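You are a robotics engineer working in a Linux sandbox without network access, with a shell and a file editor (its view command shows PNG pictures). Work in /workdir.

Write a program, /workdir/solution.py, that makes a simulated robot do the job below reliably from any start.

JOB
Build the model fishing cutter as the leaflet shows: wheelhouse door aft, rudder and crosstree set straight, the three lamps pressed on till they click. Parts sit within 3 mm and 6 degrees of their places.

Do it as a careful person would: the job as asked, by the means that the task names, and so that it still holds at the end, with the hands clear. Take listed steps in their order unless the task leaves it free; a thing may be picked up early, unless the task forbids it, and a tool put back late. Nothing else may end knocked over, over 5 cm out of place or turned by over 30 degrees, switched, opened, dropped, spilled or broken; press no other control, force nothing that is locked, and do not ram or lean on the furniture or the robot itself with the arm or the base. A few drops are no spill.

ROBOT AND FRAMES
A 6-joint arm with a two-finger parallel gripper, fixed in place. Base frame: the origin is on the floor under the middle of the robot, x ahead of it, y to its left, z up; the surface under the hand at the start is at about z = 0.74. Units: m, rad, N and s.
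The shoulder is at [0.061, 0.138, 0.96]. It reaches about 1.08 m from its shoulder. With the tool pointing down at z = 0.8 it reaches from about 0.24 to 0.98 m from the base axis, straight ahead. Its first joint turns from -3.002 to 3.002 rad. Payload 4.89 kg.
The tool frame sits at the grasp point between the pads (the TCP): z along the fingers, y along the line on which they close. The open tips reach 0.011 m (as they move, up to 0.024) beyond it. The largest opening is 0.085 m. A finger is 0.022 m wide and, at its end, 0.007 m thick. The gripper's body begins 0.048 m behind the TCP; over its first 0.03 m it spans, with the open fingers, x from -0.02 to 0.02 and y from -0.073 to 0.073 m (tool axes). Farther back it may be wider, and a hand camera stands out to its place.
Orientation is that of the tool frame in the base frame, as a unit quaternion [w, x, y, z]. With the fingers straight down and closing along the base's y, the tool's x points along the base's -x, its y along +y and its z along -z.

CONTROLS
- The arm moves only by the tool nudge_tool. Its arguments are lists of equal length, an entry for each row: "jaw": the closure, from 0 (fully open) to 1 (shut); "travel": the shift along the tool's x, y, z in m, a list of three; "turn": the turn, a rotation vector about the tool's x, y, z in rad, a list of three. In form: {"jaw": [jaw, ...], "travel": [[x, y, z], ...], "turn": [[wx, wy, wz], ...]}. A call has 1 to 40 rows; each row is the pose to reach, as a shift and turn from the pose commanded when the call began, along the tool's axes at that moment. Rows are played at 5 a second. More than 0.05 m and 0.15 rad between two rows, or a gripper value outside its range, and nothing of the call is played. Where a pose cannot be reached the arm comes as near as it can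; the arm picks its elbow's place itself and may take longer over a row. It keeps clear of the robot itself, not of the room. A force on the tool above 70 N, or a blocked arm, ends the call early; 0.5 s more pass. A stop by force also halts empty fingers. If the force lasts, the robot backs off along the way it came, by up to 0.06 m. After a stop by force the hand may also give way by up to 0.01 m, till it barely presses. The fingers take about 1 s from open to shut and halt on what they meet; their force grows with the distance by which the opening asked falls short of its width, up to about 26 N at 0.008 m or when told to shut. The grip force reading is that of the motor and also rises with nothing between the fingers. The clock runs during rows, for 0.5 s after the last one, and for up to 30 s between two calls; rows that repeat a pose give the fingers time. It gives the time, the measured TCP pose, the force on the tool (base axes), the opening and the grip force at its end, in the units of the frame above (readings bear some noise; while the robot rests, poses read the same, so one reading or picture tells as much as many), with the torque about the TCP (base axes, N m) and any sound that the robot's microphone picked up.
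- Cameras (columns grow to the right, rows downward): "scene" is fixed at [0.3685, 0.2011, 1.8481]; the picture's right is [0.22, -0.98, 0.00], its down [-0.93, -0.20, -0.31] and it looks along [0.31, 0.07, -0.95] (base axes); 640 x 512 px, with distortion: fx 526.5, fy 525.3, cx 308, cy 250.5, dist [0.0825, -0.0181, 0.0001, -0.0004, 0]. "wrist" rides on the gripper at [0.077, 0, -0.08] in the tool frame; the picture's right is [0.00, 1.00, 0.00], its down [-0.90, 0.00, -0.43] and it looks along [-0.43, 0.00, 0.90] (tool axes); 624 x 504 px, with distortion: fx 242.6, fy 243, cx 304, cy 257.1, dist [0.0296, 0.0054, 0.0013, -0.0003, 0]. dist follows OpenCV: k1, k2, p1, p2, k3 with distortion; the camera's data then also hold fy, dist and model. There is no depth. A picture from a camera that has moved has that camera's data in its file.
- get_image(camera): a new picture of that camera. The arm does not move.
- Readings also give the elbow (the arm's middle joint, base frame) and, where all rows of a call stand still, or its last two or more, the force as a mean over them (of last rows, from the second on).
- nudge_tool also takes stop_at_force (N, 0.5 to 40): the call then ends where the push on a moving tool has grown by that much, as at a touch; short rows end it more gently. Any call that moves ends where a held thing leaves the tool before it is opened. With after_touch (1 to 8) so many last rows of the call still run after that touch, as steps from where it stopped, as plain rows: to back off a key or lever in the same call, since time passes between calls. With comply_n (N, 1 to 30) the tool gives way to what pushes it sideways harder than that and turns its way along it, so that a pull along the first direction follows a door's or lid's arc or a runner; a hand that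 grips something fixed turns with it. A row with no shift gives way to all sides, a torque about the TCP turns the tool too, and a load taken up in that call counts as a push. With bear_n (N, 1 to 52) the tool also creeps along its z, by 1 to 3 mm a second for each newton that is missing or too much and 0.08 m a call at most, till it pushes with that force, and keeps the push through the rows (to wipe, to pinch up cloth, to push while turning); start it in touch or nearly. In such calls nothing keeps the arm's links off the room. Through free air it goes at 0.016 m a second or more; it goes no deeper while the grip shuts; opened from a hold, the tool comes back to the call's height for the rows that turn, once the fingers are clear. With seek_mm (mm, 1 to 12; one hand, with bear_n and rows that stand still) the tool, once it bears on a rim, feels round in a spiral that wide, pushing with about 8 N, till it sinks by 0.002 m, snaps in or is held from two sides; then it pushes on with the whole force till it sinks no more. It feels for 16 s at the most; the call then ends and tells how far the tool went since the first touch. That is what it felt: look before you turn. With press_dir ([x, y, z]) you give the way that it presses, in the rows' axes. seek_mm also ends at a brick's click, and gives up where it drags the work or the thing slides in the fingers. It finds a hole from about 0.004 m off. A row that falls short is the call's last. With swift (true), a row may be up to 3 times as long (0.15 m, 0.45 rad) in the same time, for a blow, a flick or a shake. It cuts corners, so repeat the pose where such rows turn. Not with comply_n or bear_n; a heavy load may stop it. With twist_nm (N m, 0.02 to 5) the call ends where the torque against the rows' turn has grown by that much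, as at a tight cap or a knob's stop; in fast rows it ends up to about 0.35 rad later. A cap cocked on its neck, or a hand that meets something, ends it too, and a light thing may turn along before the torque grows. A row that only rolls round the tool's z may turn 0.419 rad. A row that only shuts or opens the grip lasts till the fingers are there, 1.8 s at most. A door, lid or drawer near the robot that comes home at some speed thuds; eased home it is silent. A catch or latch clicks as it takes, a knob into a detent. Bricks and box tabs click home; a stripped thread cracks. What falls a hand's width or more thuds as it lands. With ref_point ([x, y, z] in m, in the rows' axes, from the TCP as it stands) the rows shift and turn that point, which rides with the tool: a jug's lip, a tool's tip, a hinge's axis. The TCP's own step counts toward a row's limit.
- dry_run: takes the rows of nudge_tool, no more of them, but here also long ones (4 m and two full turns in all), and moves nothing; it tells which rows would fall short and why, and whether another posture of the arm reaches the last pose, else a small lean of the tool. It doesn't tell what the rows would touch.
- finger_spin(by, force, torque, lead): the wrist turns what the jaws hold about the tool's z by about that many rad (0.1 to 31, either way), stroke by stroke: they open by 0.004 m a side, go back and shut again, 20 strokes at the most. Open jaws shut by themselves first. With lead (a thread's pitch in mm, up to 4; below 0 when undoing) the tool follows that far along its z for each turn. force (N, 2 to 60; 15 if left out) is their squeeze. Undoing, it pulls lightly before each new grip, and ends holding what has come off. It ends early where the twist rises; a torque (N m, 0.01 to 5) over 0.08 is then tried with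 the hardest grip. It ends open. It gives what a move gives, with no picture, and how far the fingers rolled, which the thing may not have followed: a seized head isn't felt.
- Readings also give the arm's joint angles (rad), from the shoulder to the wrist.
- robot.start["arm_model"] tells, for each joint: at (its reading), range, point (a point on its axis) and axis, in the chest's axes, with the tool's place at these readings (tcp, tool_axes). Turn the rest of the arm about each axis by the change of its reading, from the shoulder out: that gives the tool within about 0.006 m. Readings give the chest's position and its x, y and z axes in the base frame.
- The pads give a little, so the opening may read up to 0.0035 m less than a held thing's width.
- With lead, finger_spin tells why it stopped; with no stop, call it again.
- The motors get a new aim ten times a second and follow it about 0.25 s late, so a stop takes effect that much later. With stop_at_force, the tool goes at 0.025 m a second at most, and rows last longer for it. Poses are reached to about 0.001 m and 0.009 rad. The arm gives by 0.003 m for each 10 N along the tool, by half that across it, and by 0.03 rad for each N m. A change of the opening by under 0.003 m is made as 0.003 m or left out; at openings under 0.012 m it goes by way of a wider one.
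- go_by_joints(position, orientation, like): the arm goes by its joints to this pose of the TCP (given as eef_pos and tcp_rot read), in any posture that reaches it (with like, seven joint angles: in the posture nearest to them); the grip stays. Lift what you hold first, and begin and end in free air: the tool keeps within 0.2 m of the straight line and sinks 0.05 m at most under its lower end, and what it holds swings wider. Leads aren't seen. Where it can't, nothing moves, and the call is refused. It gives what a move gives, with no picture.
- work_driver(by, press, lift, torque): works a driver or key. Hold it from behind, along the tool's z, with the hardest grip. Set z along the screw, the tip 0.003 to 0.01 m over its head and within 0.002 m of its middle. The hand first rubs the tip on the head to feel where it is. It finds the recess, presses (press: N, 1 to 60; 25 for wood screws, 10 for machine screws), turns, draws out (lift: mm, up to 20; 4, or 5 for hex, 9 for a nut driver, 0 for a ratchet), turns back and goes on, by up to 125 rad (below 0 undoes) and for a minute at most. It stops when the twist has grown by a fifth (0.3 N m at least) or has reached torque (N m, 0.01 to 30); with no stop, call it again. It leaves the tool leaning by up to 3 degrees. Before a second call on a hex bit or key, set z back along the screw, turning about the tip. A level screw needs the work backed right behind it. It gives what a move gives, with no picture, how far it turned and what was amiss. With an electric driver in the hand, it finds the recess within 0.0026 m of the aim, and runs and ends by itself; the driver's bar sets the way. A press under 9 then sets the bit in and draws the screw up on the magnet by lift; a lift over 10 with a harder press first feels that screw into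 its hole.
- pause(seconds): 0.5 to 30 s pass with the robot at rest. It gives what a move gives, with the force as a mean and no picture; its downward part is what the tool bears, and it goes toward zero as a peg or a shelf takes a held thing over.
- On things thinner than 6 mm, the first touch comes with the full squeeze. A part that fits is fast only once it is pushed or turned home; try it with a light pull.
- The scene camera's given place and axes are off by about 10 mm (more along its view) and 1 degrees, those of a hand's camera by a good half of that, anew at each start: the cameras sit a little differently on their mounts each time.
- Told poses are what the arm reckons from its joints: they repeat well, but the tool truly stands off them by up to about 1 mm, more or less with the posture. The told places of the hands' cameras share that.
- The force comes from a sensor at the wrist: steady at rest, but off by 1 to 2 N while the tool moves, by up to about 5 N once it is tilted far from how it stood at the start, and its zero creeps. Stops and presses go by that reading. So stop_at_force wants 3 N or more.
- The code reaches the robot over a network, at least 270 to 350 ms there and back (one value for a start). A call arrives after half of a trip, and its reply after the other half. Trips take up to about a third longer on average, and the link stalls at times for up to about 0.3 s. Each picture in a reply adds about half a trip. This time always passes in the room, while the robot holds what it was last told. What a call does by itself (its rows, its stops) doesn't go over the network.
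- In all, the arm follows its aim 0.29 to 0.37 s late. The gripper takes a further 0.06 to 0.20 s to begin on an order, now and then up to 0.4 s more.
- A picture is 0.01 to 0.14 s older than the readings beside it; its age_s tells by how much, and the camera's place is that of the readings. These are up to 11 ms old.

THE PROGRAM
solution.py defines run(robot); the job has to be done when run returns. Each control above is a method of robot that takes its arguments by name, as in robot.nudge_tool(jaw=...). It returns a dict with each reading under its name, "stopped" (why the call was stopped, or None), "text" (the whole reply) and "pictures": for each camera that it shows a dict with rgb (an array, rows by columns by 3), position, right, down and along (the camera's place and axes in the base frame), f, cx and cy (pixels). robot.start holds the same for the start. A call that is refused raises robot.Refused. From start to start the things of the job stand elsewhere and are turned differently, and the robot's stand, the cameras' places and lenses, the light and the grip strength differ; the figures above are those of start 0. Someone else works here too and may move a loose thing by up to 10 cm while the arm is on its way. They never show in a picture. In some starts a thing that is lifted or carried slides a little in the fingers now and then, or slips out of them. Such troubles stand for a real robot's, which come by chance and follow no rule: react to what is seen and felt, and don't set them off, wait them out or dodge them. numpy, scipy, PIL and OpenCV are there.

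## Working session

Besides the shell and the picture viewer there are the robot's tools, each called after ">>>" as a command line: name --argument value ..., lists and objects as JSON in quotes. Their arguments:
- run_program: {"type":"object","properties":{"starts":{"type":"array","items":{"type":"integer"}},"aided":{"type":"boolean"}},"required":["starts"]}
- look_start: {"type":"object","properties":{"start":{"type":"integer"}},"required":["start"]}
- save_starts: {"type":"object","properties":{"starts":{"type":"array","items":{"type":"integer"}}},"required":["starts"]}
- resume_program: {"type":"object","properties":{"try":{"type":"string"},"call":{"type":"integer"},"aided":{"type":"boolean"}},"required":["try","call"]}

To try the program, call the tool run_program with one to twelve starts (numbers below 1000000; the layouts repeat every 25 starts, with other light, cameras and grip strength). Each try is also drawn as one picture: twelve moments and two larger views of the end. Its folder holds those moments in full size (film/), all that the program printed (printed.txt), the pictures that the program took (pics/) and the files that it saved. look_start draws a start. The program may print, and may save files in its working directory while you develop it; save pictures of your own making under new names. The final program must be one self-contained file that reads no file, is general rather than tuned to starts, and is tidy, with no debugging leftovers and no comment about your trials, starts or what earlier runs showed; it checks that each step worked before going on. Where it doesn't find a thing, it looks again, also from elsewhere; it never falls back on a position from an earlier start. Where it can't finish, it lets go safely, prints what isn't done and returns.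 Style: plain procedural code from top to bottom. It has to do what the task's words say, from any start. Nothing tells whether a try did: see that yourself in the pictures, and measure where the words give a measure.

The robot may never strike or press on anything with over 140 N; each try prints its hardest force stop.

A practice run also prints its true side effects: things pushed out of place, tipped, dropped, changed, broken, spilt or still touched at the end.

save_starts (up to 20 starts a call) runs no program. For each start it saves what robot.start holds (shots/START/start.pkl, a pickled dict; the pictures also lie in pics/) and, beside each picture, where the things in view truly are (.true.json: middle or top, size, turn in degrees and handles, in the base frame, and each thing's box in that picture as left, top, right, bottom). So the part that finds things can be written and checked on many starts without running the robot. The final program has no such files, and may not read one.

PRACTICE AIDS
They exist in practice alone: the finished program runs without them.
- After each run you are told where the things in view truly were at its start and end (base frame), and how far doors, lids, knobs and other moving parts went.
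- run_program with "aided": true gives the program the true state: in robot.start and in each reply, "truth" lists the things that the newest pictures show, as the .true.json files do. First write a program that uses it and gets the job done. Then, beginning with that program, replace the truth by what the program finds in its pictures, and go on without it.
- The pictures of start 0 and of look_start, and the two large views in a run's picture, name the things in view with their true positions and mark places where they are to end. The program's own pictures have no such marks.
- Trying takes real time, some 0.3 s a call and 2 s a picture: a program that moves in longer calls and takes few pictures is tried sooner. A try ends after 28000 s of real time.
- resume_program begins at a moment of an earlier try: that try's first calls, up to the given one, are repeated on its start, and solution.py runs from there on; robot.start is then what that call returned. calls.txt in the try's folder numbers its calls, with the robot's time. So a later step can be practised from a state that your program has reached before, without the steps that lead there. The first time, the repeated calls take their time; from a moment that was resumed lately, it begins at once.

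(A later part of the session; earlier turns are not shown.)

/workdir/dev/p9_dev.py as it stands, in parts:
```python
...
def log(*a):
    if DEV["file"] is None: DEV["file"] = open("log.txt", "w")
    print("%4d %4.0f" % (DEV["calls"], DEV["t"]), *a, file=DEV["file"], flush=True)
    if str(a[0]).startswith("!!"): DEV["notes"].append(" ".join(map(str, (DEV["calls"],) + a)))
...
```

```bash
cd /workdir/runs/010_start11; cut -c1-200 log.txt | grep -v "^ *[0-9]* *[0-9]*        " | sed -n 1,175p
```

```text
   0    0   go [ 563.  267. 1035.] height 1035 spare 10.0 [20, 20]
   1    2    play 5  [ 0.  -0.2 -0.2] [ 0.  -1.7  0.6] 85.2   
   2    2   go [ 626.  -69. 1035.] height 1035 spare 10.0 [20, 20]
   3    6    play 11  [ 0.4  0.  -1.1] [ 0.3 -0.1  0. ] 85.2   
   4    6   go [ 484. -381. 1035.] height 1034 spare 10.0 [20, 20]
   5    9    play 11  [-1.6  0.6 -0.1] [ 1.  -0.3 -0.8] 85.2   
   6    9   go [ 656. -578. 1035.] height 1035 spare 10.0 [20, 20]
   7   16    play 26  [0.2 0.2 0. ] [ 0.  -0.1  0.2] 85.2   
   8   16   go [ 841. -280. 1035.] height 1035 spare 10.0 [20, 20]
   9   20    play 11  [0.  0.2 0.3] [ 0.2 -1.6 -0.1] 85.2   
  10   20   go [ 886.   83. 1035.] height 1035 spare 10.0 [20, 20]
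  11   23    play 11  [-1.5  0.2 -0.3] [ 0.6 -1.2  0.3] 85.2   
  12   23   go [ 778.  416. 1035.] height 1035 spare 10.0 [20, 20]
  13   27    play 11  [0.2 0.1 1.1] [-0.1 -0.9  0.2] 85.2   
  14   27   go [ 706. -133.  994.] height 994 spare 10.0 [20, 20]
  15   40    play 33  [ 1.9 -0.6  0.3] [1.4 0.5 0.2] 85.2   
  16   40   go [ 692. -202.  978.] height 978 spare 10.0 [20, 20]
  17   45    play 20  [-0.9  0.7 -0.4] [ 1.  -1.7 -0.3] 85.2   
  18   45   go [ 638. -119.  979.] height 978 spare 10.0 [20, 20]
  19   54    play 35  [ 0.1 -0.4  0.5] [ 0.4  0.4 -0.4] 85.2   
  20   54   go [720. -64. 978.] height 978 spare 10.0 [20, 20]
  21   63    play 40  [-0.3 -0.4 -0.4] [-0.3  0.8  0.8] 85.2   
  22   63   calibrate 0.34 [-3. -0.]
  22   63   calibrate 0.75 [-5.  0.]
  22   63  hull [ 713.09 -133.6   739.24    0.      0.    -89.81] camera [-1.58  0.64 17.69  0.15  0.36  0.59] [1.1  1.11 1.11]
  22   63  stock hull 3 0.86
  22   63  locate leaflet 0.98 [ 928.95 -495.19  739.24    0.      0.    179.25]
  22   63  locate rack 0.75 [656.8  208.92 739.24   0.     0.   -73.21]
  22   63  locate casing 0.92 [ 713.36 -475.89  739.24    0.      0.     34.51]
  22   63  locate roof 0.97 [ 859.29 -338.96  739.24   -0.     -0.   -112.3 ]
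  22   63  locate hatch 0.8 [ 582.58 -351.84  739.24    0.      0.     57.5 ]
  22   63  locate wheelhouse 0.89 [ 540.04 -253.4   739.24    0.      0.    -28.  ]
  22   63  locate crosstree 0.77 [ 547.83 -592.1   739.24    0.      0.    160.95]
  22   63  locate box 0.92 [ 890.33 -128.97  739.24    0.      0.    -21.46]
  22   63  locate box 0.91 [ 568.16 -462.13  739.24    0.      0.    114.04]
  22   63  locate funnel 0.94 [ 480.84 -404.23  739.24    0.      0.    -87.98]
  22   63  locate lifebuoy 0.9 [823.76 -74.58 739.24   0.     0.   -23.94]
  22   63  locate capstan 0.82 [ 558.27   11.1   739.24   -0.     -0.   -168.75]
  22   63  locate green lamp 0.68 [867.73 246.6  746.3   81.08  40.18  17.82]
  22   63  locate red lamp 0.74 [ 449.9  -298.88  746.3    40.91   91.66   77.95]
  22   63  locate yellow lamp 0.72 [ 573.14 -107.55  746.3    80.64   41.19   18.92]
  22   63 == casing attempt 0
  22   63   off seat [423.75 -82.     0.     2.17] False
  22   63   plan True (np.float64(1.1), 56, 'lean', array([0., 0.]), array([ 713.36, -475.89,  739.24,    0.  ,    0.  ,   34.51])) cpu 162
  22   63   go [ 718. -472.  813.] height 873 spare 7.8 [20, 20]
  23  102    play 36  [ 1.7  0.2 -0.2] [ 0.1 -0.6  0.1] 71.2   
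  24  102   close casing 0.98 [ 0.52 -0.14 -0.36  0.    0.   -0.07]
  25  104    play 3  [ 0.3 -0.2  0.1] [0.7 0.2 0.6] 71.2   
  26  106    play 7 {'stop_at_force': 6} [-0.1  0.3  0.6] [ 1.  -0.4  0.6] 71.2   
  27  108    play 4  [-0.2  0.1  0.3] [ 1.  -0.3  3.1] 55.9   
  28  110    play 6  [-0.1  0.1 -0.4] [ 0.5 -0.9 -0.8] 30.8 stopped in row 6: the held thing left the tool; the commanded pose is now the measured one  
  28  110 !! mishap: the casing slipped out
  29  112    play 5  [-0.3  0.  -0.2] [ 0.3 -0.5 -0.2] 0.0   
  29  112 == casing attempt 1
  29  112   go [ 725. -477.  989.] height 828 spare 10.0 [20, 20]
  30  120    play 33  [-0.4  0.1  0.2] [-0.1 -0.9 -0.7] 85.2   
  31  127    play 29  [0.5 0.2 0.1] [ 0.4 -0.8  0. ] 85.2   
  32  127   go [ 665. -535.  975.] height 975 spare 10.0 [20, 20]
  33  132    play 20  [-0.2 -0.2 -0.5] [ 0.1 -0.8  0.6] 85.2   
  34  132   go [ 633. -424.  967.] height 967 spare 10.0 [20, 20]
  35  140    play 31  [0.6 0.  0.6] [-0.3  0.8  0.1] 85.2   
  36  140   go [ 769. -415.  973.] height 968 spare 10.0 [20, 20]
  37  149    play 37  [-0.7 -0.5 -0.1] [-0.2  0.1  0.1] 85.2   
  38  149  stock hull 2 0.83
  38  149  stock wheelhouse 2 0.91
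  38  149  stock funnel 3 0.98
  38  149  stock roof 3 0.99
  38  149  stock red lamp 3 0.76
  38  149  stock hatch 3 0.78
  38  149  stock box 1 0.81
  38  149  stock capstan 1 0.77
  38  149  stock box 3 0.94
  38  149  stock crosstree 3 0.77
  38  149  stock yellow lamp 2 0.64
  38  149  locate casing 0.94 [ 711.51 -474.44  739.24    0.      0.     33.73]
  38  149   off seat [422.08 -82.     0.     2.16] False
  38  149   plan True (np.float64(1.09), 56, 'lean', array([0., 0.]), array([ 711.51, -474.44,  739.24,    0.  ,    0.  ,   33.73])) cpu 212
  38  149   go [ 716. -471.  813.] height 813 spare 7.8 [20, 20]
  39  164    play 15  [-0.4 -0.1  0.9] [ 1.  -0.5  0.7] 71.2   
  40  164   close casing 0.99 [ 0.75 -0.28 -0.34  0.    0.   -0.04]
  41  167    play 3  [-0.2 -0.4 -0. ] [-0.3 -1.1  0.5] 71.2   
  42  169    play 7 {'stop_at_force': 6} [ 0.5  0.4 -0.2] [ 0.3 -0.3  0.9] 71.2   
  43  171    play 4  [0.  0.  0.1] [ 0.3 -0.2  1.2] 55.9   
  44  173    play 6  [ 0.  -0.5 -0.1] [ 0.4 -0.6 -1.6] 55.9   
  44  173   go [713. -59. 958.] height 888 spare 2.2 [-3, 20]
  45  181    play 30  [-1.1  0.1  0.4] [ 0.3 -0.9 -1.2] 55.9   
  46  182    play 4  [-0.3  0.2  0.3] [ 0.5 -0.9 -0.5] 55.9   
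  47  182   base hull 0.88 [-0.22  0.03  0.06  0.    0.   -0.05]
  47  182   hover casing 0.9 [-0.47 -0.    0.21  0.1  -0.27  0.07] 0.5
  48  185    play 3  [ 0.  -0.5 -0.6] [ 0.3 -1.2 -0.2] 55.9   
  49  192    play 40 {'stop_at_force': 4} [-0.4  0.3 12.4] [ 0.5 -1.1 -0.9] 55.9 stopped in row 31: the force on the tool changed by as much as was asked; the commanded pose now lies on the row's line
  49  192   lowered [-0.42  0.5   5.83] 4 
  50  198    play 2 {'bear_n': 8, 'seek_mm': 3} [-0.7 -1.1 -6.1] [ 0.  -0.9  1.1] 55.9 stopped in row 2: it sank and bears again, or is held from two sides; the commanded pose is now the measured one 
  50  198   sought [-1.04 -0.64 -0.28]
  51  200    play 4  [0. 0. 0.] [ 0.3 -0.9  0.5] 64.8   
  52  202    play 7  [ 0.4 -0.3  0.3] [ 0.9 -1.2 -0.6] 64.8   
  53  202   base hull 0.84 [ 0.1  -0.71 -0.04  0.    0.    0.26]
  53  202   placed casing 0.95 [ 0.55 -0.29 -0.13  0.01  0.23 -0.11]
  53  202 == casing attempt 2
  53  202   off seat [ 0.62 -0.13  0.    0.  ] False
  53  202 == rudder attempt 0
  53  202   off seat [238.9   -5.02   0.04   0.29] False
  53  202   plan True (np.float64(1.04), 11.6, 'lean', array([3., 0.]), array([494.34, 159.89, 810.24,  -1.65,  -2.22, -73.19])) cpu 247
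  53  202   go [491. 171. 889.] height 949 spare 2.5 [13, 20]
  54  208    play 15  [-0.6 -0.1  0.7] [-0.1 -0.2  1. ] 26.9   
  55  208   base rack 0.85 [-0.21  0.04 -0.29  0.    0.    0.09]
  55  208   close rudder 0.87 [ 0.29 -0.28 -0.74 -0.38  0.3  -0.45]
  56  210    play 3  [ 0.1 -0.  -0.3] [ 0.7 -0.4 -0.3] 26.9   
  57  212    play 7 {'stop_at_force': 6} [ 0.3 -0.1  0.3] [ 0.1 -0.9  0.2] 26.9   
  58  214    play 4  [0.  0.  0.1] [-0.2 -0.8  0.2] 12.1   
  59  217    play 10  [-0.1  0.1 -0.4] [ 0.4 -0.6 -0.2] 12.1   
  59  217   go [711.  67. 901.] height 993 spare 1.4 [-8, 1]
  60  222    play 15  [ 0.3  0.4 -0.4] [ 0.9 -1.4  0.2] 12.1   
  61  223    play 4  [ 0.1 -0.8  0.1] [ 0.1 -0.6  0.3] 12.1   
  62  223   base hull 0.97 [-0.19 -0.73  0.24  0.    0.   -0.1 ]
  62  223   hover rudder 0.83 [-1.2  -0.18  0.53 -0.36  1.02  0.3 ] 0.5
  63  226    play 3  [ 0.5  0.5 -0.1] [ 0.2 -0.8  0.6] 12.1   
  64  231    play 24 {'stop_at_force': 4} [-0.3 -0.4  5.1] [ 0.9 -1.4  1.5] 12.1 stopped in row 22: the force on the tool changed by as much as was asked; the commanded pose now lies on the row's line
  64  231   lowered [-0.29 -0.39 -1.01] 4 
  65  233    play 4  [-0.2  1.   0.1] [ 0.1 -0.9  0.6] 20.7   
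  66  236    play 7  [-0.3 -0.1  0. ] [ 0.3 -0.5 -0.6] 20.7   
  67  236   base hull 0.84 [ 0.85  0.57 -0.53  0.    0.    0.06]
  67  236   placed rudder 0.99 [-1.   -0.2   1.28  0.03 -2.33  0.39]
  67  236 == rudder attempt 1
  67  236   off seat [1.02 1.28 0.04 0.01] False
  67  236 == wheelhouse attempt 0
  67  236   off seat [ 279.49 -101.73    0.      1.07] False
  67  236   plan True (np.float64(0.26), 49.5, 'lean', array([0., 0.]), array([ 540.74, -253.95,  739.24,    0.  ,    0.  ,  -28.13])) cpu 272
  67  236   go [ 541. -254.  833.] height 953 spare 10.0 [20, 20]
  68  243    play 25  [-0.4 -0.5 -0.4] [ 0.  -0.4  0.9] 64.8   
  69  243   close wheelhouse 0.84 [-0.73  0.46  0.06  0.    0.   -0.04]
  70  245    play 3  [0.4 0.8 0.5] [-0.1 -0.9  0.1] 64.8   
  71  248    play 7 {'stop_at_force': 6} [-0.1 -0.3 -0.7] [ 0.2 -1.3  0.4] 64.8   
  72  250    play 4  [0.  0.  0.2] [-0.1 -1.5  0.8] 50.0   
  73  252    play 6  [-0.1  0.  -0.2] [-0.2 -0.8 -1. ] 50.0   
  73  252   go [712. -33. 978.] height 878 spare 0.0 [-2, 20]
  74  257    play 20  [ 1.  -0.9  0.2] [-0.2 -0.6 -0.9] 50.0   
  75  259    play 4  [-0.3 -0.1  0.7] [ 0.  -1.3  0.3] 50.0   
  76  259   base hull 0.87 [-0.6   0.08  0.29  0.    0.    0.04]
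  76  259   hover wheelhouse 0.81 [-0.44 -0.06  0.13 -0.21 -0.49  0.09] 0.7
  77  262    play 3  [0.5 0.3 0. ] [ 0.5 -0.5  0.3] 50.0   
  78  269    play 36 {'stop_at_force': 4} [-0.1  0.1  6.8] [-0.1 -1.4  0.3] 50.0 stopped in row 33: the force on the tool changed by as much as was asked; the commanded pose now lies on the row's line
  78  269   lowered [-0.31  0.36 -0.16] 4 
  79  271    play 4  [0. 0. 0.] [-0.2 -1.3 -0.2] 59.2   
  80  274    play 7  [-0.5  0.4  0. ] [-0.4 -0.9 -0.2] 59.2   
  81  274   base hull 0.81 [ 0.    0.05 -0.03  0.    0.   -0.  ]
  81  274   placed wheelhouse 0.77 [-0.48 -0.46 -0.17  0.11 -0.03 -0.13]
  81  274 == wheelhouse attempt 1
  81  274   off seat [ 0.67 -0.17  0.    0.  ] False
  81  274 == funnel attempt 0
  81  274   off seat [ 394.1  -100.41    0.      0.  ] False
  81  274   plan True (np.float64(0.07), 20, 'lean', array([0., 0.]), array([ 481.24, -404.08,  739.24,    0.  ,    0.  ,  -87.96])) cpu 301
  81  274   go [ 481. -404.  839.] height 959 spare 10.0 [13, 20]
  82  280    play 22  [ 1.3 -0.3 -0. ] [-0.5 -0.8  0.8] 35.2   
  83  280   close funnel 0.96 [ 0.01  0.03 -0.1   0.    0.    0.59]
  84  282    play 3  [-0.3 -0.2  0.3] [ 0.  -1.1  1. ] 35.2   
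  85  285    play 7 {'stop_at_force': 6} [-0.1 -0.3  0.2] [ 0.2 -0.5  0.1] 35.2   
  86  287    play 4  [0.  0.  0.1] [ 0.2 -0.9  0.1] 19.6   
  87  289    play 6  [ 0.2  0.2 -0.6] [ 0.1 -0.6  0.4] 19.6   
  87  289   go [712. -85. 945.] height 854 spare 2.0 [-3, 17]
  88  293    play 14  [-1.4 -0.1  2.4] [ 0.3 -1.6  0.3] 19.6   
  89  295    play 4  [-0.2  0.3  0.1] [ 0.3 -0.4  1. ] 19.6   
  90  295   base hull 0.86 [-0.21 -0.11  0.11  0.    0.   -0.03]
  90  295   carrier casing 0.84 [-80.88  -0.14  81.76   0.06   0.17  -0.14]
  90  295   hover funnel 0.8 [-0.63 -0.08  0.56 -0.24 -0.23 -0.02] 0.9
  91  297    play 2  [-0.  -0.5 -0.2] [-0.3 -0.8  1.2] 19.6   
  92  302    play 23 {'stop_at_force': 4} [-0.1  0.4  6.5] [ 0.1 -0.3  0.7] 19.6 stopped in row 21: the force on the tool changed by as much as was asked; the commanded pose now lies on the row's line
  92  302   lowered [-0.09  0.38 -0.24] 4 
  93  304    play 4  [0. 0. 0.] [-0.1 -0.5  0.2] 28.4   
  94  307    play 7  [-0.1 -0.1  0.1] [ 0.2 -0.7  0.6] 28.4   
  95  307   base hull 0.86 [ 0.22  0.27 -0.    0.    0.    0.02]
  95  307   placed funnel 0.8 [-0.71 -0.26 -0.41 -0.28 -0.31  0.3 ]
  95  307 == funnel attempt 1
  95  307   off seat [ 0.76 -0.41  0.01  0.  ] False
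  95  307 == roof attempt 0
```

View /workdir/runs/010_start11/film.png

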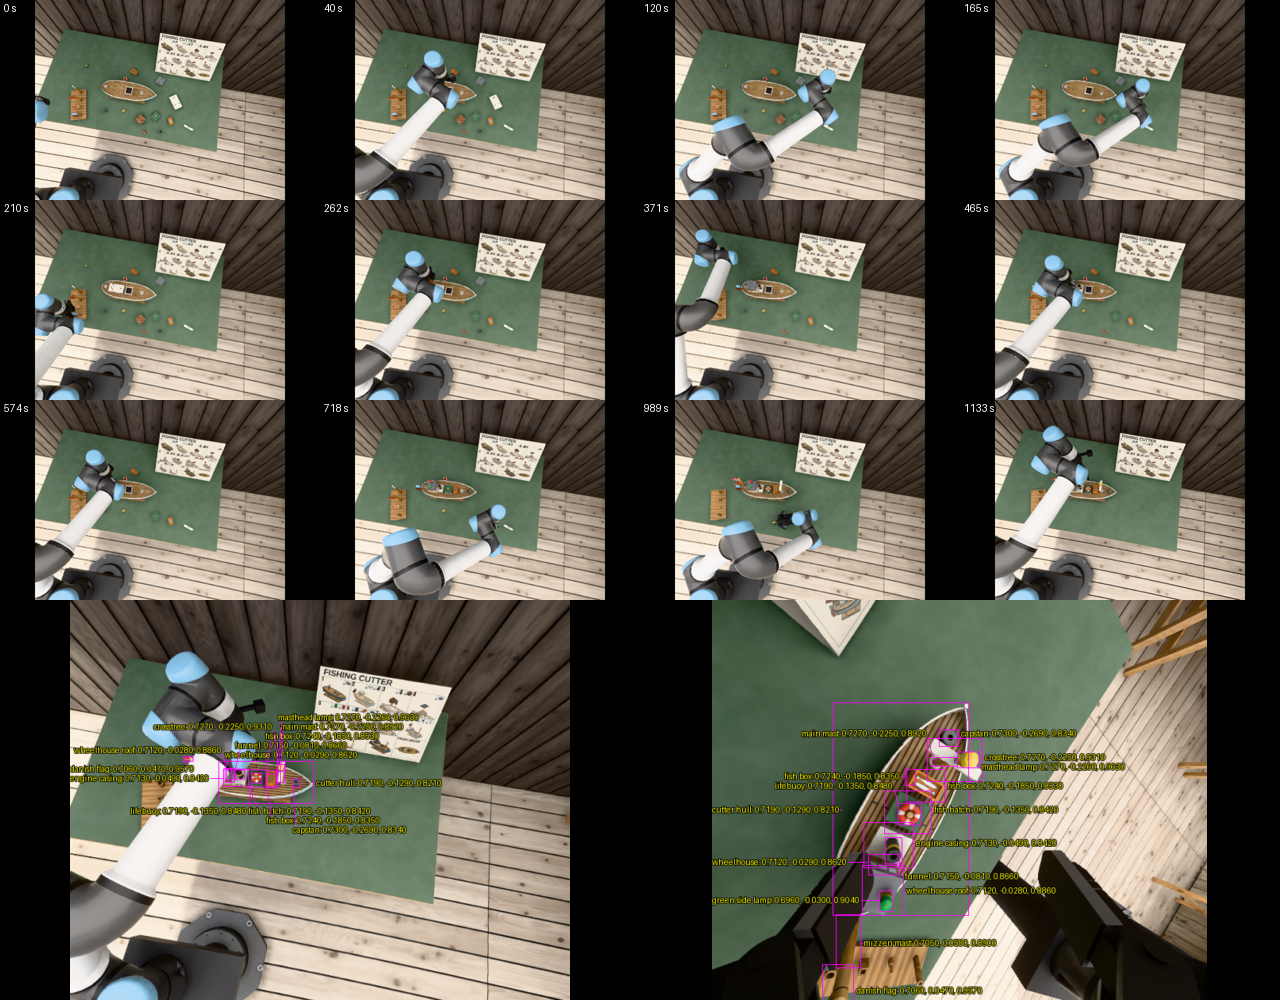

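```bash
cd /workdir/dev; cat > lv.py <<'EOF'
import sys,re
f=sys.argv[1]; a=int(sys.argv[2]) if len(sys.argv)>2 else 0; b=int(sys.argv[3]) if len(sys.argv)>3 else 10**6
full='f' in sys.argv[4:]
import os
if not os.path.exists(f): f='/workdir/runs/%s/log.txt'%f
for l in open(f):
    n=int(l[:4])
    if not a<=n<=b: continue
    body=l[10:].rstrip()
    if body.startswith('      ') or body.startswith(' stock') and float(body.split()[-1])>0.55: continue
    if not full:
        if body.startswith('   play') and not ('stopped' in body or 'heard' in body or 'bear' in body): continue
        if body.startswith('  go') and float(body.split('spare')[1].split()[0])>=0: continue
        if body.startswith('  base') and float(body.split()[2])>0.7 and max(abs(float(x)) for x in re.findall(r'-?\d+\.?\d*',body.split('[')[1]))<1: continue
        if body.startswith('  off seat') and float(re.findall(r'-?\d+\.?\d*',body)[0])>30: continue
    body=body.replace('np.float64','').replace('array','').replace('the force on the tool changed by as much as was asked','F').replace("; the commanded pose now lies on the row's line, as far along as the tool got",'').replace('; the commanded pose is now the measured one','').replace('stop_at_force','saf')
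    body=re.sub(r' +',' ',body).replace('[ ','[').replace(' ]',']')
    print(n,body[:230])
EOF
python lv.py 010_start11 96 400
```

```text
97  close roof 0.99 [0.11 0.02 -0.17 0. 0. 0.02]
104  hover roof 0.66 [-0.14 -0.01 0.17 0.21 -0.31 0.02] 0.3
106  play 23 {'saf': 4} [0.1 0.3 26.] [-0.1 -0.8 -0.1] 58.0 stopped in row 9: F
106  lowered [0.06 0.29 19.77] 4
107  play 2 {'bear_n': 8, 'seek_mm': 3} [2.8 2.6 -19.6] [-9.7 -4.6 9.8] 58.0
107  sought [2.71 2.85 0.17]
110  base hull 0.83 [-3.35 7.49 0. 0. 0. 3.88]
110  placed roof 0.93 [0.12 0.81 -0.83 -0.06 -0.13 0.42]
110 == roof attempt 1
110  off seat [0.81 -0.83 0. 0.01] False
110 == green lamp attempt 0
110  plan False ((0.42), 14.6, 'lean', ([0., 0.]), ([867.73, 246.6 , 746.3 , 81.08, 40.18, 17.82])) cpu 387
112  close green lamp 0.82 [1.39 0.26 0.98 0.52 -1.95 0.]
119  hover green lamp 0.79 [-0.28 -0.07 -0.21 0. -0.61 -0.08] 0.5
121  play 10 {'saf': 4} [0.4 0.6 6.1] [0. -0.4 1.] 14.8 stopped in row 8: F
121  lowered [0.35 0.65 0.02] 4
124  placed green lamp 0.5 [2.7 0.72 -1.13 0.28 -1.03 0.]
124 == green lamp attempt 1
124  plan True ((6.84), 14.6, 'lean', ([60., 30.]), ([843.37, 162.66, 746.3 , 87.15, 22.48, -0.84])) cpu 408
126  close green lamp 0.59 [1.3 0.1 -0.66 0.48 -1.81 0.]
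133  hover green lamp 0.45 [1.36 -0.01 0.28 -0.04 -0.91 0.02] 1.0
133  slid? 0.6 [2.02 -0.03 1.58 -0.04 -5.04 0.88]
135  play 22 {'saf': 4} [-0.2 -0.2 17.1] [-1.3 0.6 1.] 14.8 stopped in row 7: F
135  lowered [-0.21 -0.2 10.95] 4
136  play 2 {'bear_n': 8, 'seek_mm': 3} [2.4 1.1 -9.8] [-1. -0.3 0.4] 14.8 stopped in row 2: it sank and bears again, or is held from two sides
136  sought [2.55 0.7 1.3]
137  play 18 {'saf': 25} [-0.6 -0.2 16.6] [-0.5 -0.2 3.5] 14.8 stopped in row 15: F ['heard: snap'] snap
137  lowered [2.43 0.54 0.12] 25 snap
140  placed green lamp 0.64 [0.53 -1.02 -0.1 0.37 -0.48 -0.03]
140 == green lamp attempt 2
140  off seat [1.15 -0.1 0.01 0.] False
143  play 33 {'saf': 35} [0.6 -0.3 23.2] [-0.9 0. 2.8] 0.0 stopped in row 28: F
143  pressed [0.62 -0.25 1.17]
144 == green lamp attempt 3
144  off seat [1.15 -0.1 0.01 0.] False
147  play 33 {'saf': 35} [-0.2 -0.1 23.2] [-1.4 0.3 3.7] 0.0 stopped in row 28: F
147  pressed [-0.18 -0.05 1.17]
148 == green lamp attempt 4
148  off seat [1.15 -0.1 0.01 0.] False
148 == red lamp attempt 0
148  plan True ((8.66), 14.6, 'lean', ([52., 37.]), ([449.83, -298.76, 746.3 , 39.69, 92.61, 79.18])) cpu 469
150  close red lamp 0.6 [0.66 -0.1 -0.04 0.85 -3.19 -0.]
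158  hover red lamp 0.39 [-0.91 -0.04 0.03 -0.05 -0.36 0.04] 1.1
158  slid? 0.62 [-4.41 0.46 5.03 0.99 -0.5 0.43]
160  play 19 {'saf': 4} [0.8 1.1 15.3] [-0.9 1.8 1.3] 14.8 stopped in row 10: F
160  lowered [0.78 1.11 9.03] 4
161  play 2 {'bear_n': 8, 'seek_mm': 3} [1.2 2.1 -11.4] [-1. 1.5 3.1] 14.8 stopped in row 2: it sank and bears again, or is held from two sides
161  sought [1.95 3.12 -2.29]
162  play 15 {'saf': 25} [0.6 0.7 14.7] [-1.2 0.8 5.] 14.8 stopped in row 14: F
162  lowered [2.6 3.63 -2.45] 25
165  placed red lamp 0.22 [0.97 0.91 -0.08 0.12 0.52 0.07]
165 !! mishap: the red lamp did not stay
166 == red lamp attempt 1
174  locate red lamp 0.81 [731.52 -17. 889.8 1.45 0.46 97.84]
174  off seat [11.36 -0.75 0.02 0.] False
174  plan True ((0.62), 14.6, 'lean', ([1., 0.]), ([731.52, -17. , 889.8 , 1.45, 0.46, 97.84])) cpu 548
176  close red lamp 0.83 [0.5 -0.63 0.03 -0.72 -0.73 -0.17]
182  hover red lamp 0.48 [-0.64 0.03 0.01 0.04 0.31 -0.] 0.5
182  slid? 0.49 [-2.27 0.16 2.23 0.56 0.71 0.05]
184  play 22 {'saf': 4} [0.6 -0. 8.8] [-0.2 -0.4 1.1] 14.8 stopped in row 18: F
184  lowered [0.6 -0.02 2.79] 4
185  play 20 {'saf': 25} [0. 0. 18.9] [0.1 -0.1 3.] 14.8 stopped in row 15: F ['heard: snap'] snap
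185  lowered [0.65 -0.1 1.69] 25 snap
188  placed red lamp 0.7 [0.95 -0.14 0.39 -0.42 -0.47 0.07]
188 == red lamp attempt 2
188  off seat [0.96 0.39 0.01 0.] False
191  play 33 {'saf': 35} [-0.2 0.3 22.9] [-0.7 -0.7 3.2] 0.0 stopped in row 28: F
191  pressed [-0.17 0.29 0.89]
192 == red lamp attempt 3
192  off seat [0.96 0.39 0.01 0.] False
195  play 33 {'saf': 35} [0.6 0.2 22.9] [-0.3 -0.3 2.9] 0.0 stopped in row 28: F
195  pressed [0.63 0.19 0.89]
196 == red lamp attempt 4
196  off seat [0.96 0.39 0.01 0.] False
196 == hatch attempt 0
196  plan True ((2.01), 56, 'lean', ([0., 0.]), ([581.9 , -353.65, 739.24, 0. , 0. , 57.14])) cpu 604
198  close hatch 0.81 [1.38 0.38 -0.69 0. 0. 0.19]
205  hover hatch 0.93 [-0.43 -0.04 -0.63 -0. -0.02 -0.09] 0.8
207  play 17 {'saf': 4} [0.1 -0. 6.] [-0.4 -1.6 0.4] 55.9 stopped in row 15: F
207  lowered [0.11 -0.08 -0.03] 4
210  placed hatch 0.97 [-0.1 0.08 -0.51 -0.24 -0.34 0.17]
210 == hatch attempt 1
210  off seat [0.13 -0.51 0.01 0.] False
210 == box attempt 0
210  plan True ((0.84), 48, 'lean', ([0., 0.]), ([890.54, -128.82, 739.24, 0. , 0. , -21.51])) cpu 627
212  close box 0.9 [0.76 0.16 -0.21 0. 0. 0.02]
219  hover box 0.75 [-0.34 -0.02 -0.07 -0.02 -0.29 0.15] 0.4
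221  play 14 {'saf': 4} [0.1 -0. 6.] [0.2 -0.4 0.6] 47.9 stopped in row 10: F
221  lowered [0.08 -0.05 -0.57] 4
224  placed box 0.84 [0.22 0.05 -0.57 -0.29 -0.62 -0.29]
224 == box attempt 1
224  off seat [0.23 -0.57 0.01 0.01] False
224 == capstan attempt 0
224  plan True ((0.03), 24, 'lean', ([0., 0.]), ([558.63, 11.29, 739.24, -0. , -0. , -169.5])) cpu 652
226  close capstan 0.57 [0.09 -0.05 -0.34 0. 0. -7.79]
233  hover capstan 0.57 [-0.49 0.07 -0.06 0.03 -0.59 0.] 0.7
235  play 22 {'saf': 4} [0.3 0. 5.9] [0.1 -1.8 0.7] 21.9 stopped in row 18: F
235  lowered [0.32 0.01 -0.6] 4
238  placed capstan 0.71 [0.45 0.02 -0.28 0.07 0.16 -0.52]
238 == capstan attempt 1
238  off seat [0.45 -0.28 0. 0.] False
238 == box attempt 0
238  plan True ((0.8), 48, 'lean', ([0., 1.]), ([567.4 , -464.57, 739.24, 0. , 0. , 115.41])) cpu 676
240  close box 0.91 [1.88 -2.15 0.06 0. 0. -1.8]
247  carrier box 0.64 [55.93 0.09 83.77 -0.21 -1.08 -0.3]
247  hover box 0.76 [0.34 -0.1 -0.06 0.11 0.09 -0.14] 0.4
249  play 15 {'saf': 4} [-0. 0.4 6.] [-0.7 -1.2 0.5] 47.9 stopped in row 13: F
249  lowered [-0.03 0.41 -0.36] 4
252  placed box 0.87 [0.71 0.21 -0.06 -0.09 -1.35 -0.26]
252 == box attempt 1
252  off seat [0.74 -0.06 0.02 0.] False
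252 == lifebuoy attempt 0
252  plan True ((1.96), 33, 'lean', ([8., 7.]), ([823.9 , -74.89, 739.24, 0. , 0. , -24.01])) cpu 707
254  close lifebuoy 0.62 [0.35 0.35 0.11 0. 0. 0.02]
261  carrier hatch 0.57 [5.04 0.44 85.84 -0.44 0.47 -179.79]
261  hover lifebuoy 0.38 [-0.33 -0.17 -0.15 -0.12 -0.04 0.19] 0.4
261  slid? 0.61 [-2.54 -0.67 1.44 -1.84 4.63 2.99]
263  play 21 {'saf': 4} [-0.6 -0. 8.1] [-0.3 -1. -0.1] 31.3 stopped in row 15: F
263  lowered [-0.7 -0.02 1.97] 4
266  placed lifebuoy 0.46 [-0.35 -0.53 1.07 0.45 -0.26 -1.82]
266 == lifebuoy attempt 1
266  off seat [0.64 1.07 0.01 0.] False
266 == mizzen mast attempt 0
266  plan True ((0.56), 11.6, 'lean', ([1., 0.]), ([602.68, 192.81, 750.95, -0.92, -1.23, -73.26])) cpu 744
268  close mizzen mast 0.61 [-0.66 1.28 -0.72 0.6 0.51 -0.71]
275  hover mizzen mast 0.67 [-0.1 -0.13 -0.03 0.32 0.34 -0.4] 0.7
277  play 23 {'saf': 4} [0.2 0.2 26.] [-0.2 0. -0.2] 12.1 stopped in row 10: F
277  lowered [0.31 0.67 19.61] 4
278  play 2 {'bear_n': 8, 'seek_mm': 3} [0. 0.7 -20.6] [-0.4 -0.7 0.3] 12.1 stopped in row 2: it sank and bears again, or is held from two sides
278  sought [-0.42 -1.11 -0.97]
281  placed mizzen mast 0.57 [0.71 0.06 0.35 -0.04 -1.52 0.15]
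281 == mizzen mast attempt 1
281  off seat [0.71 0.35 0.03 0.] False
281 == main mast attempt 0
281  plan True ((0.0), 11.5, 'lean', ([0., 0.]), ([656.86, 209.31, 751.06, 0. , 0. , -73.19])) cpu 780
283  base rack 0.64 [0.32 1.07 0.02 0. 0. -0.02]
283  close main mast 0.72 [0.28 0.11 0.71 0.09 -0.22 0.01]
290  hover main mast 0.69 [0.28 -0.02 0.13 0.08 -0.5 0.] 0.2
292  play 25 {'saf': 4} [-0.5 -0.1 7.3] [0.3 -0.7 -0.5] 11.6 stopped in row 22: F
292  lowered [-0.52 -0.12 1.22] 4
295  placed main mast 0.62 [0.21 -0.14 0.61 0.02 -0.07 -0.08]
295 == main mast attempt 1
295  off seat [0.26 0.61 0. 0.] False
295 == flag attempt 0
295  plan True ((0.72), 14, 'lean', ([3., 2.]), ([549.98, 176.72, 765.08, -1.61, -2.17, -73.2])) cpu 815
297  close flag 0.78 [0.07 -0.3 0.16 -0.24 0.01 -0.18]
304  carrier mizzen mast 0.6 [-153.85 0.59 82.49 0.19 -1.69 0.52]
304  hover flag 0.56 [-0.69 -0.19 -0.41 -0.03 -0.23 0.22] 0.8
306  play 24 {'saf': 4} [0.2 -0.2 5.] [0.1 -1.1 0.7] 13.9 stopped in row 22: F
306  lowered [0.19 -0.16 -1.79] 4
309  placed flag 0.67 [-0.9 0.35 -1.04 0.58 0.38 -1.08]
309 == flag attempt 1
309  off seat [0.97 -1.04 0.01 0.02] False
309 == crosstree attempt 0
309  plan True ((0.43), 68, 'lean', ([0., 0.]), ([547.15, -595.12, 739.24, 0. , 0. , 161.6])) cpu 846
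311  close crosstree 1.0 [-0.39 -3.29 -0.03 0. 0. -0.44]
318  carrier main mast 0.66 [96.62 0.11 82.91 0.15 -0.7 -15.09]
318  hover crosstree 0.91 [-0.15 -0.03 -0.11 0.07 -0.6 -0.23] 0.3
320  play 27 {'saf': 4} [0.4 -0.6 5.3] [-0.4 -0.4 0.2] 68.0 stopped in row 27: F
320  lowered [0.35 -0.56 -1.24] 4
323  placed crosstree 0.93 [-0.46 -0.33 -1.31 0.28 -0.55 -0.24]
323 == crosstree attempt 1
323  off seat [0.57 -1.31 0.01 0.] False
323 == yellow lamp attempt 0
323  plan False ((0.08), 14.6, 'lean', ([0., 0.]), ([573.87, -106.59, 746.3 , 81.33, 39.59, 17.19])) cpu 892
325  close yellow lamp 0.8 [-0.94 -0.34 0.86 -0.51 1.9 0.]
332  hover yellow lamp 0.69 [-0.87 -0.01 0.2 0. 0.25 -0.] 0.8
334  play 10 {'saf': 4} [0.4 0.6 6.5] [0.1 -1.1 0.2] 14.8 stopped in row 7: F
334  lowered [0.46 0.59 -0.15] 4
337  placed yellow lamp 0.71 [2.12 0.57 -0.74 -0.15 0.55 0.]
337 == yellow lamp attempt 1
337  plan True ((6.63), 14.6, 'lean', ([60., 30.]), ([512.89, -197.88, 746.3 , 86.82, 23.73, 0.45])) cpu 917
339  close yellow lamp 0.68 [0.81 0.12 -0.82 0.16 -0.61 -0.]
346  carrier main mast 0.42 [96.08 0.23 82.97 0.28 -0.32 -15.09]
346  hover yellow lamp 0.46 [-0.63 0.05 -0.13 0.01 0.13 -0.01] 0.6
346  slid? 0.64 [0.33 -0.6 -1.62 -1.49 0.41 -1.42]
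348  play 22 {'saf': 4} [-0.1 0.1 8.4] [-1.5 1.6 0.8] 14.8 stopped in row 18: F
348  lowered [-0.1 0.14 2.01] 4
349  play 19 {'saf': 25} [0.5 -0.1 17.4] [-2.4 0.7 3.8] 14.8 stopped in row 18: F ['heard: snap'] snap
349  lowered [0.73 0.1 0.54] 25 snap
352  placed yellow lamp 0.6 [0.03 -0.56 0.15 -1.1 -0.16 0.06]
352 == yellow lamp attempt 2
352  off seat [0.57 0.15 0.02 0.] False
355  play 34 {'saf': 35} [1.1 -1. 21.9] [0.1 -1.1 3.2] 0.0 stopped in row 32: F
355  pressed [1.09 -1.04 -0.08]
356 == yellow lamp attempt 3
356  off seat [0.57 0.15 0.02 0.] False
359  play 33 {'saf': 35} [1.1 -1. 22.] [0.4 -0.8 3.2] 0.0 stopped in row 32: F
359  pressed [1.09 -1.04 0.02]
360 == yellow lamp attempt 4
360  off seat [0.57 0.15 0.02 0.] False
378  inspect casing 4 0.74 [0.64 -0.19 0.01 0.01]
378  inspect rudder 4 0.89 [0.62 0.76 0.05 0.01]
378  inspect wheelhouse 1 0.86 [0.77 0.09 0.02 0.01]
378  inspect funnel 4 0.81 [0.7 -0.04 0.02 0.]
378  inspect roof 4 0.76 [0.38 -0.05 0. 0.]
378  inspect green lamp 4 0.71 [0.15 1.06 0. 0.]
378  inspect red lamp 4 0.81 [0.02 1.01 0.01 0.]
378  inspect hatch 4 0.74 [0.68 1.37 0.02 0.]
378  inspect box 4 0.57 [0.4 -0.11 0.01 0.]
378  inspect capstan 4 0.7 [0.39 -0.33 0.01 0.]
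378  inspect upper box 4 0.85 [1.4 -1.31 0.05 0.01]
378  inspect lifebuoy 4 0.84 [0.43 0.7 0.02 0.]
378  inspect mizzen mast 4 0.63 [0.6 0.26 0.03 0.]
378  inspect main mast 4 0.71 [0.93 0.97 0.01 0.]
378  inspect flag 4 0.72 [0.67 -1. 0.02 0.]
378  inspect crosstree 4 0.78 [0.77 -1.14 0.02 0.]
378  inspect yellow lamp 4 0.66 [0.52 -0.58 0.01 0.]
```

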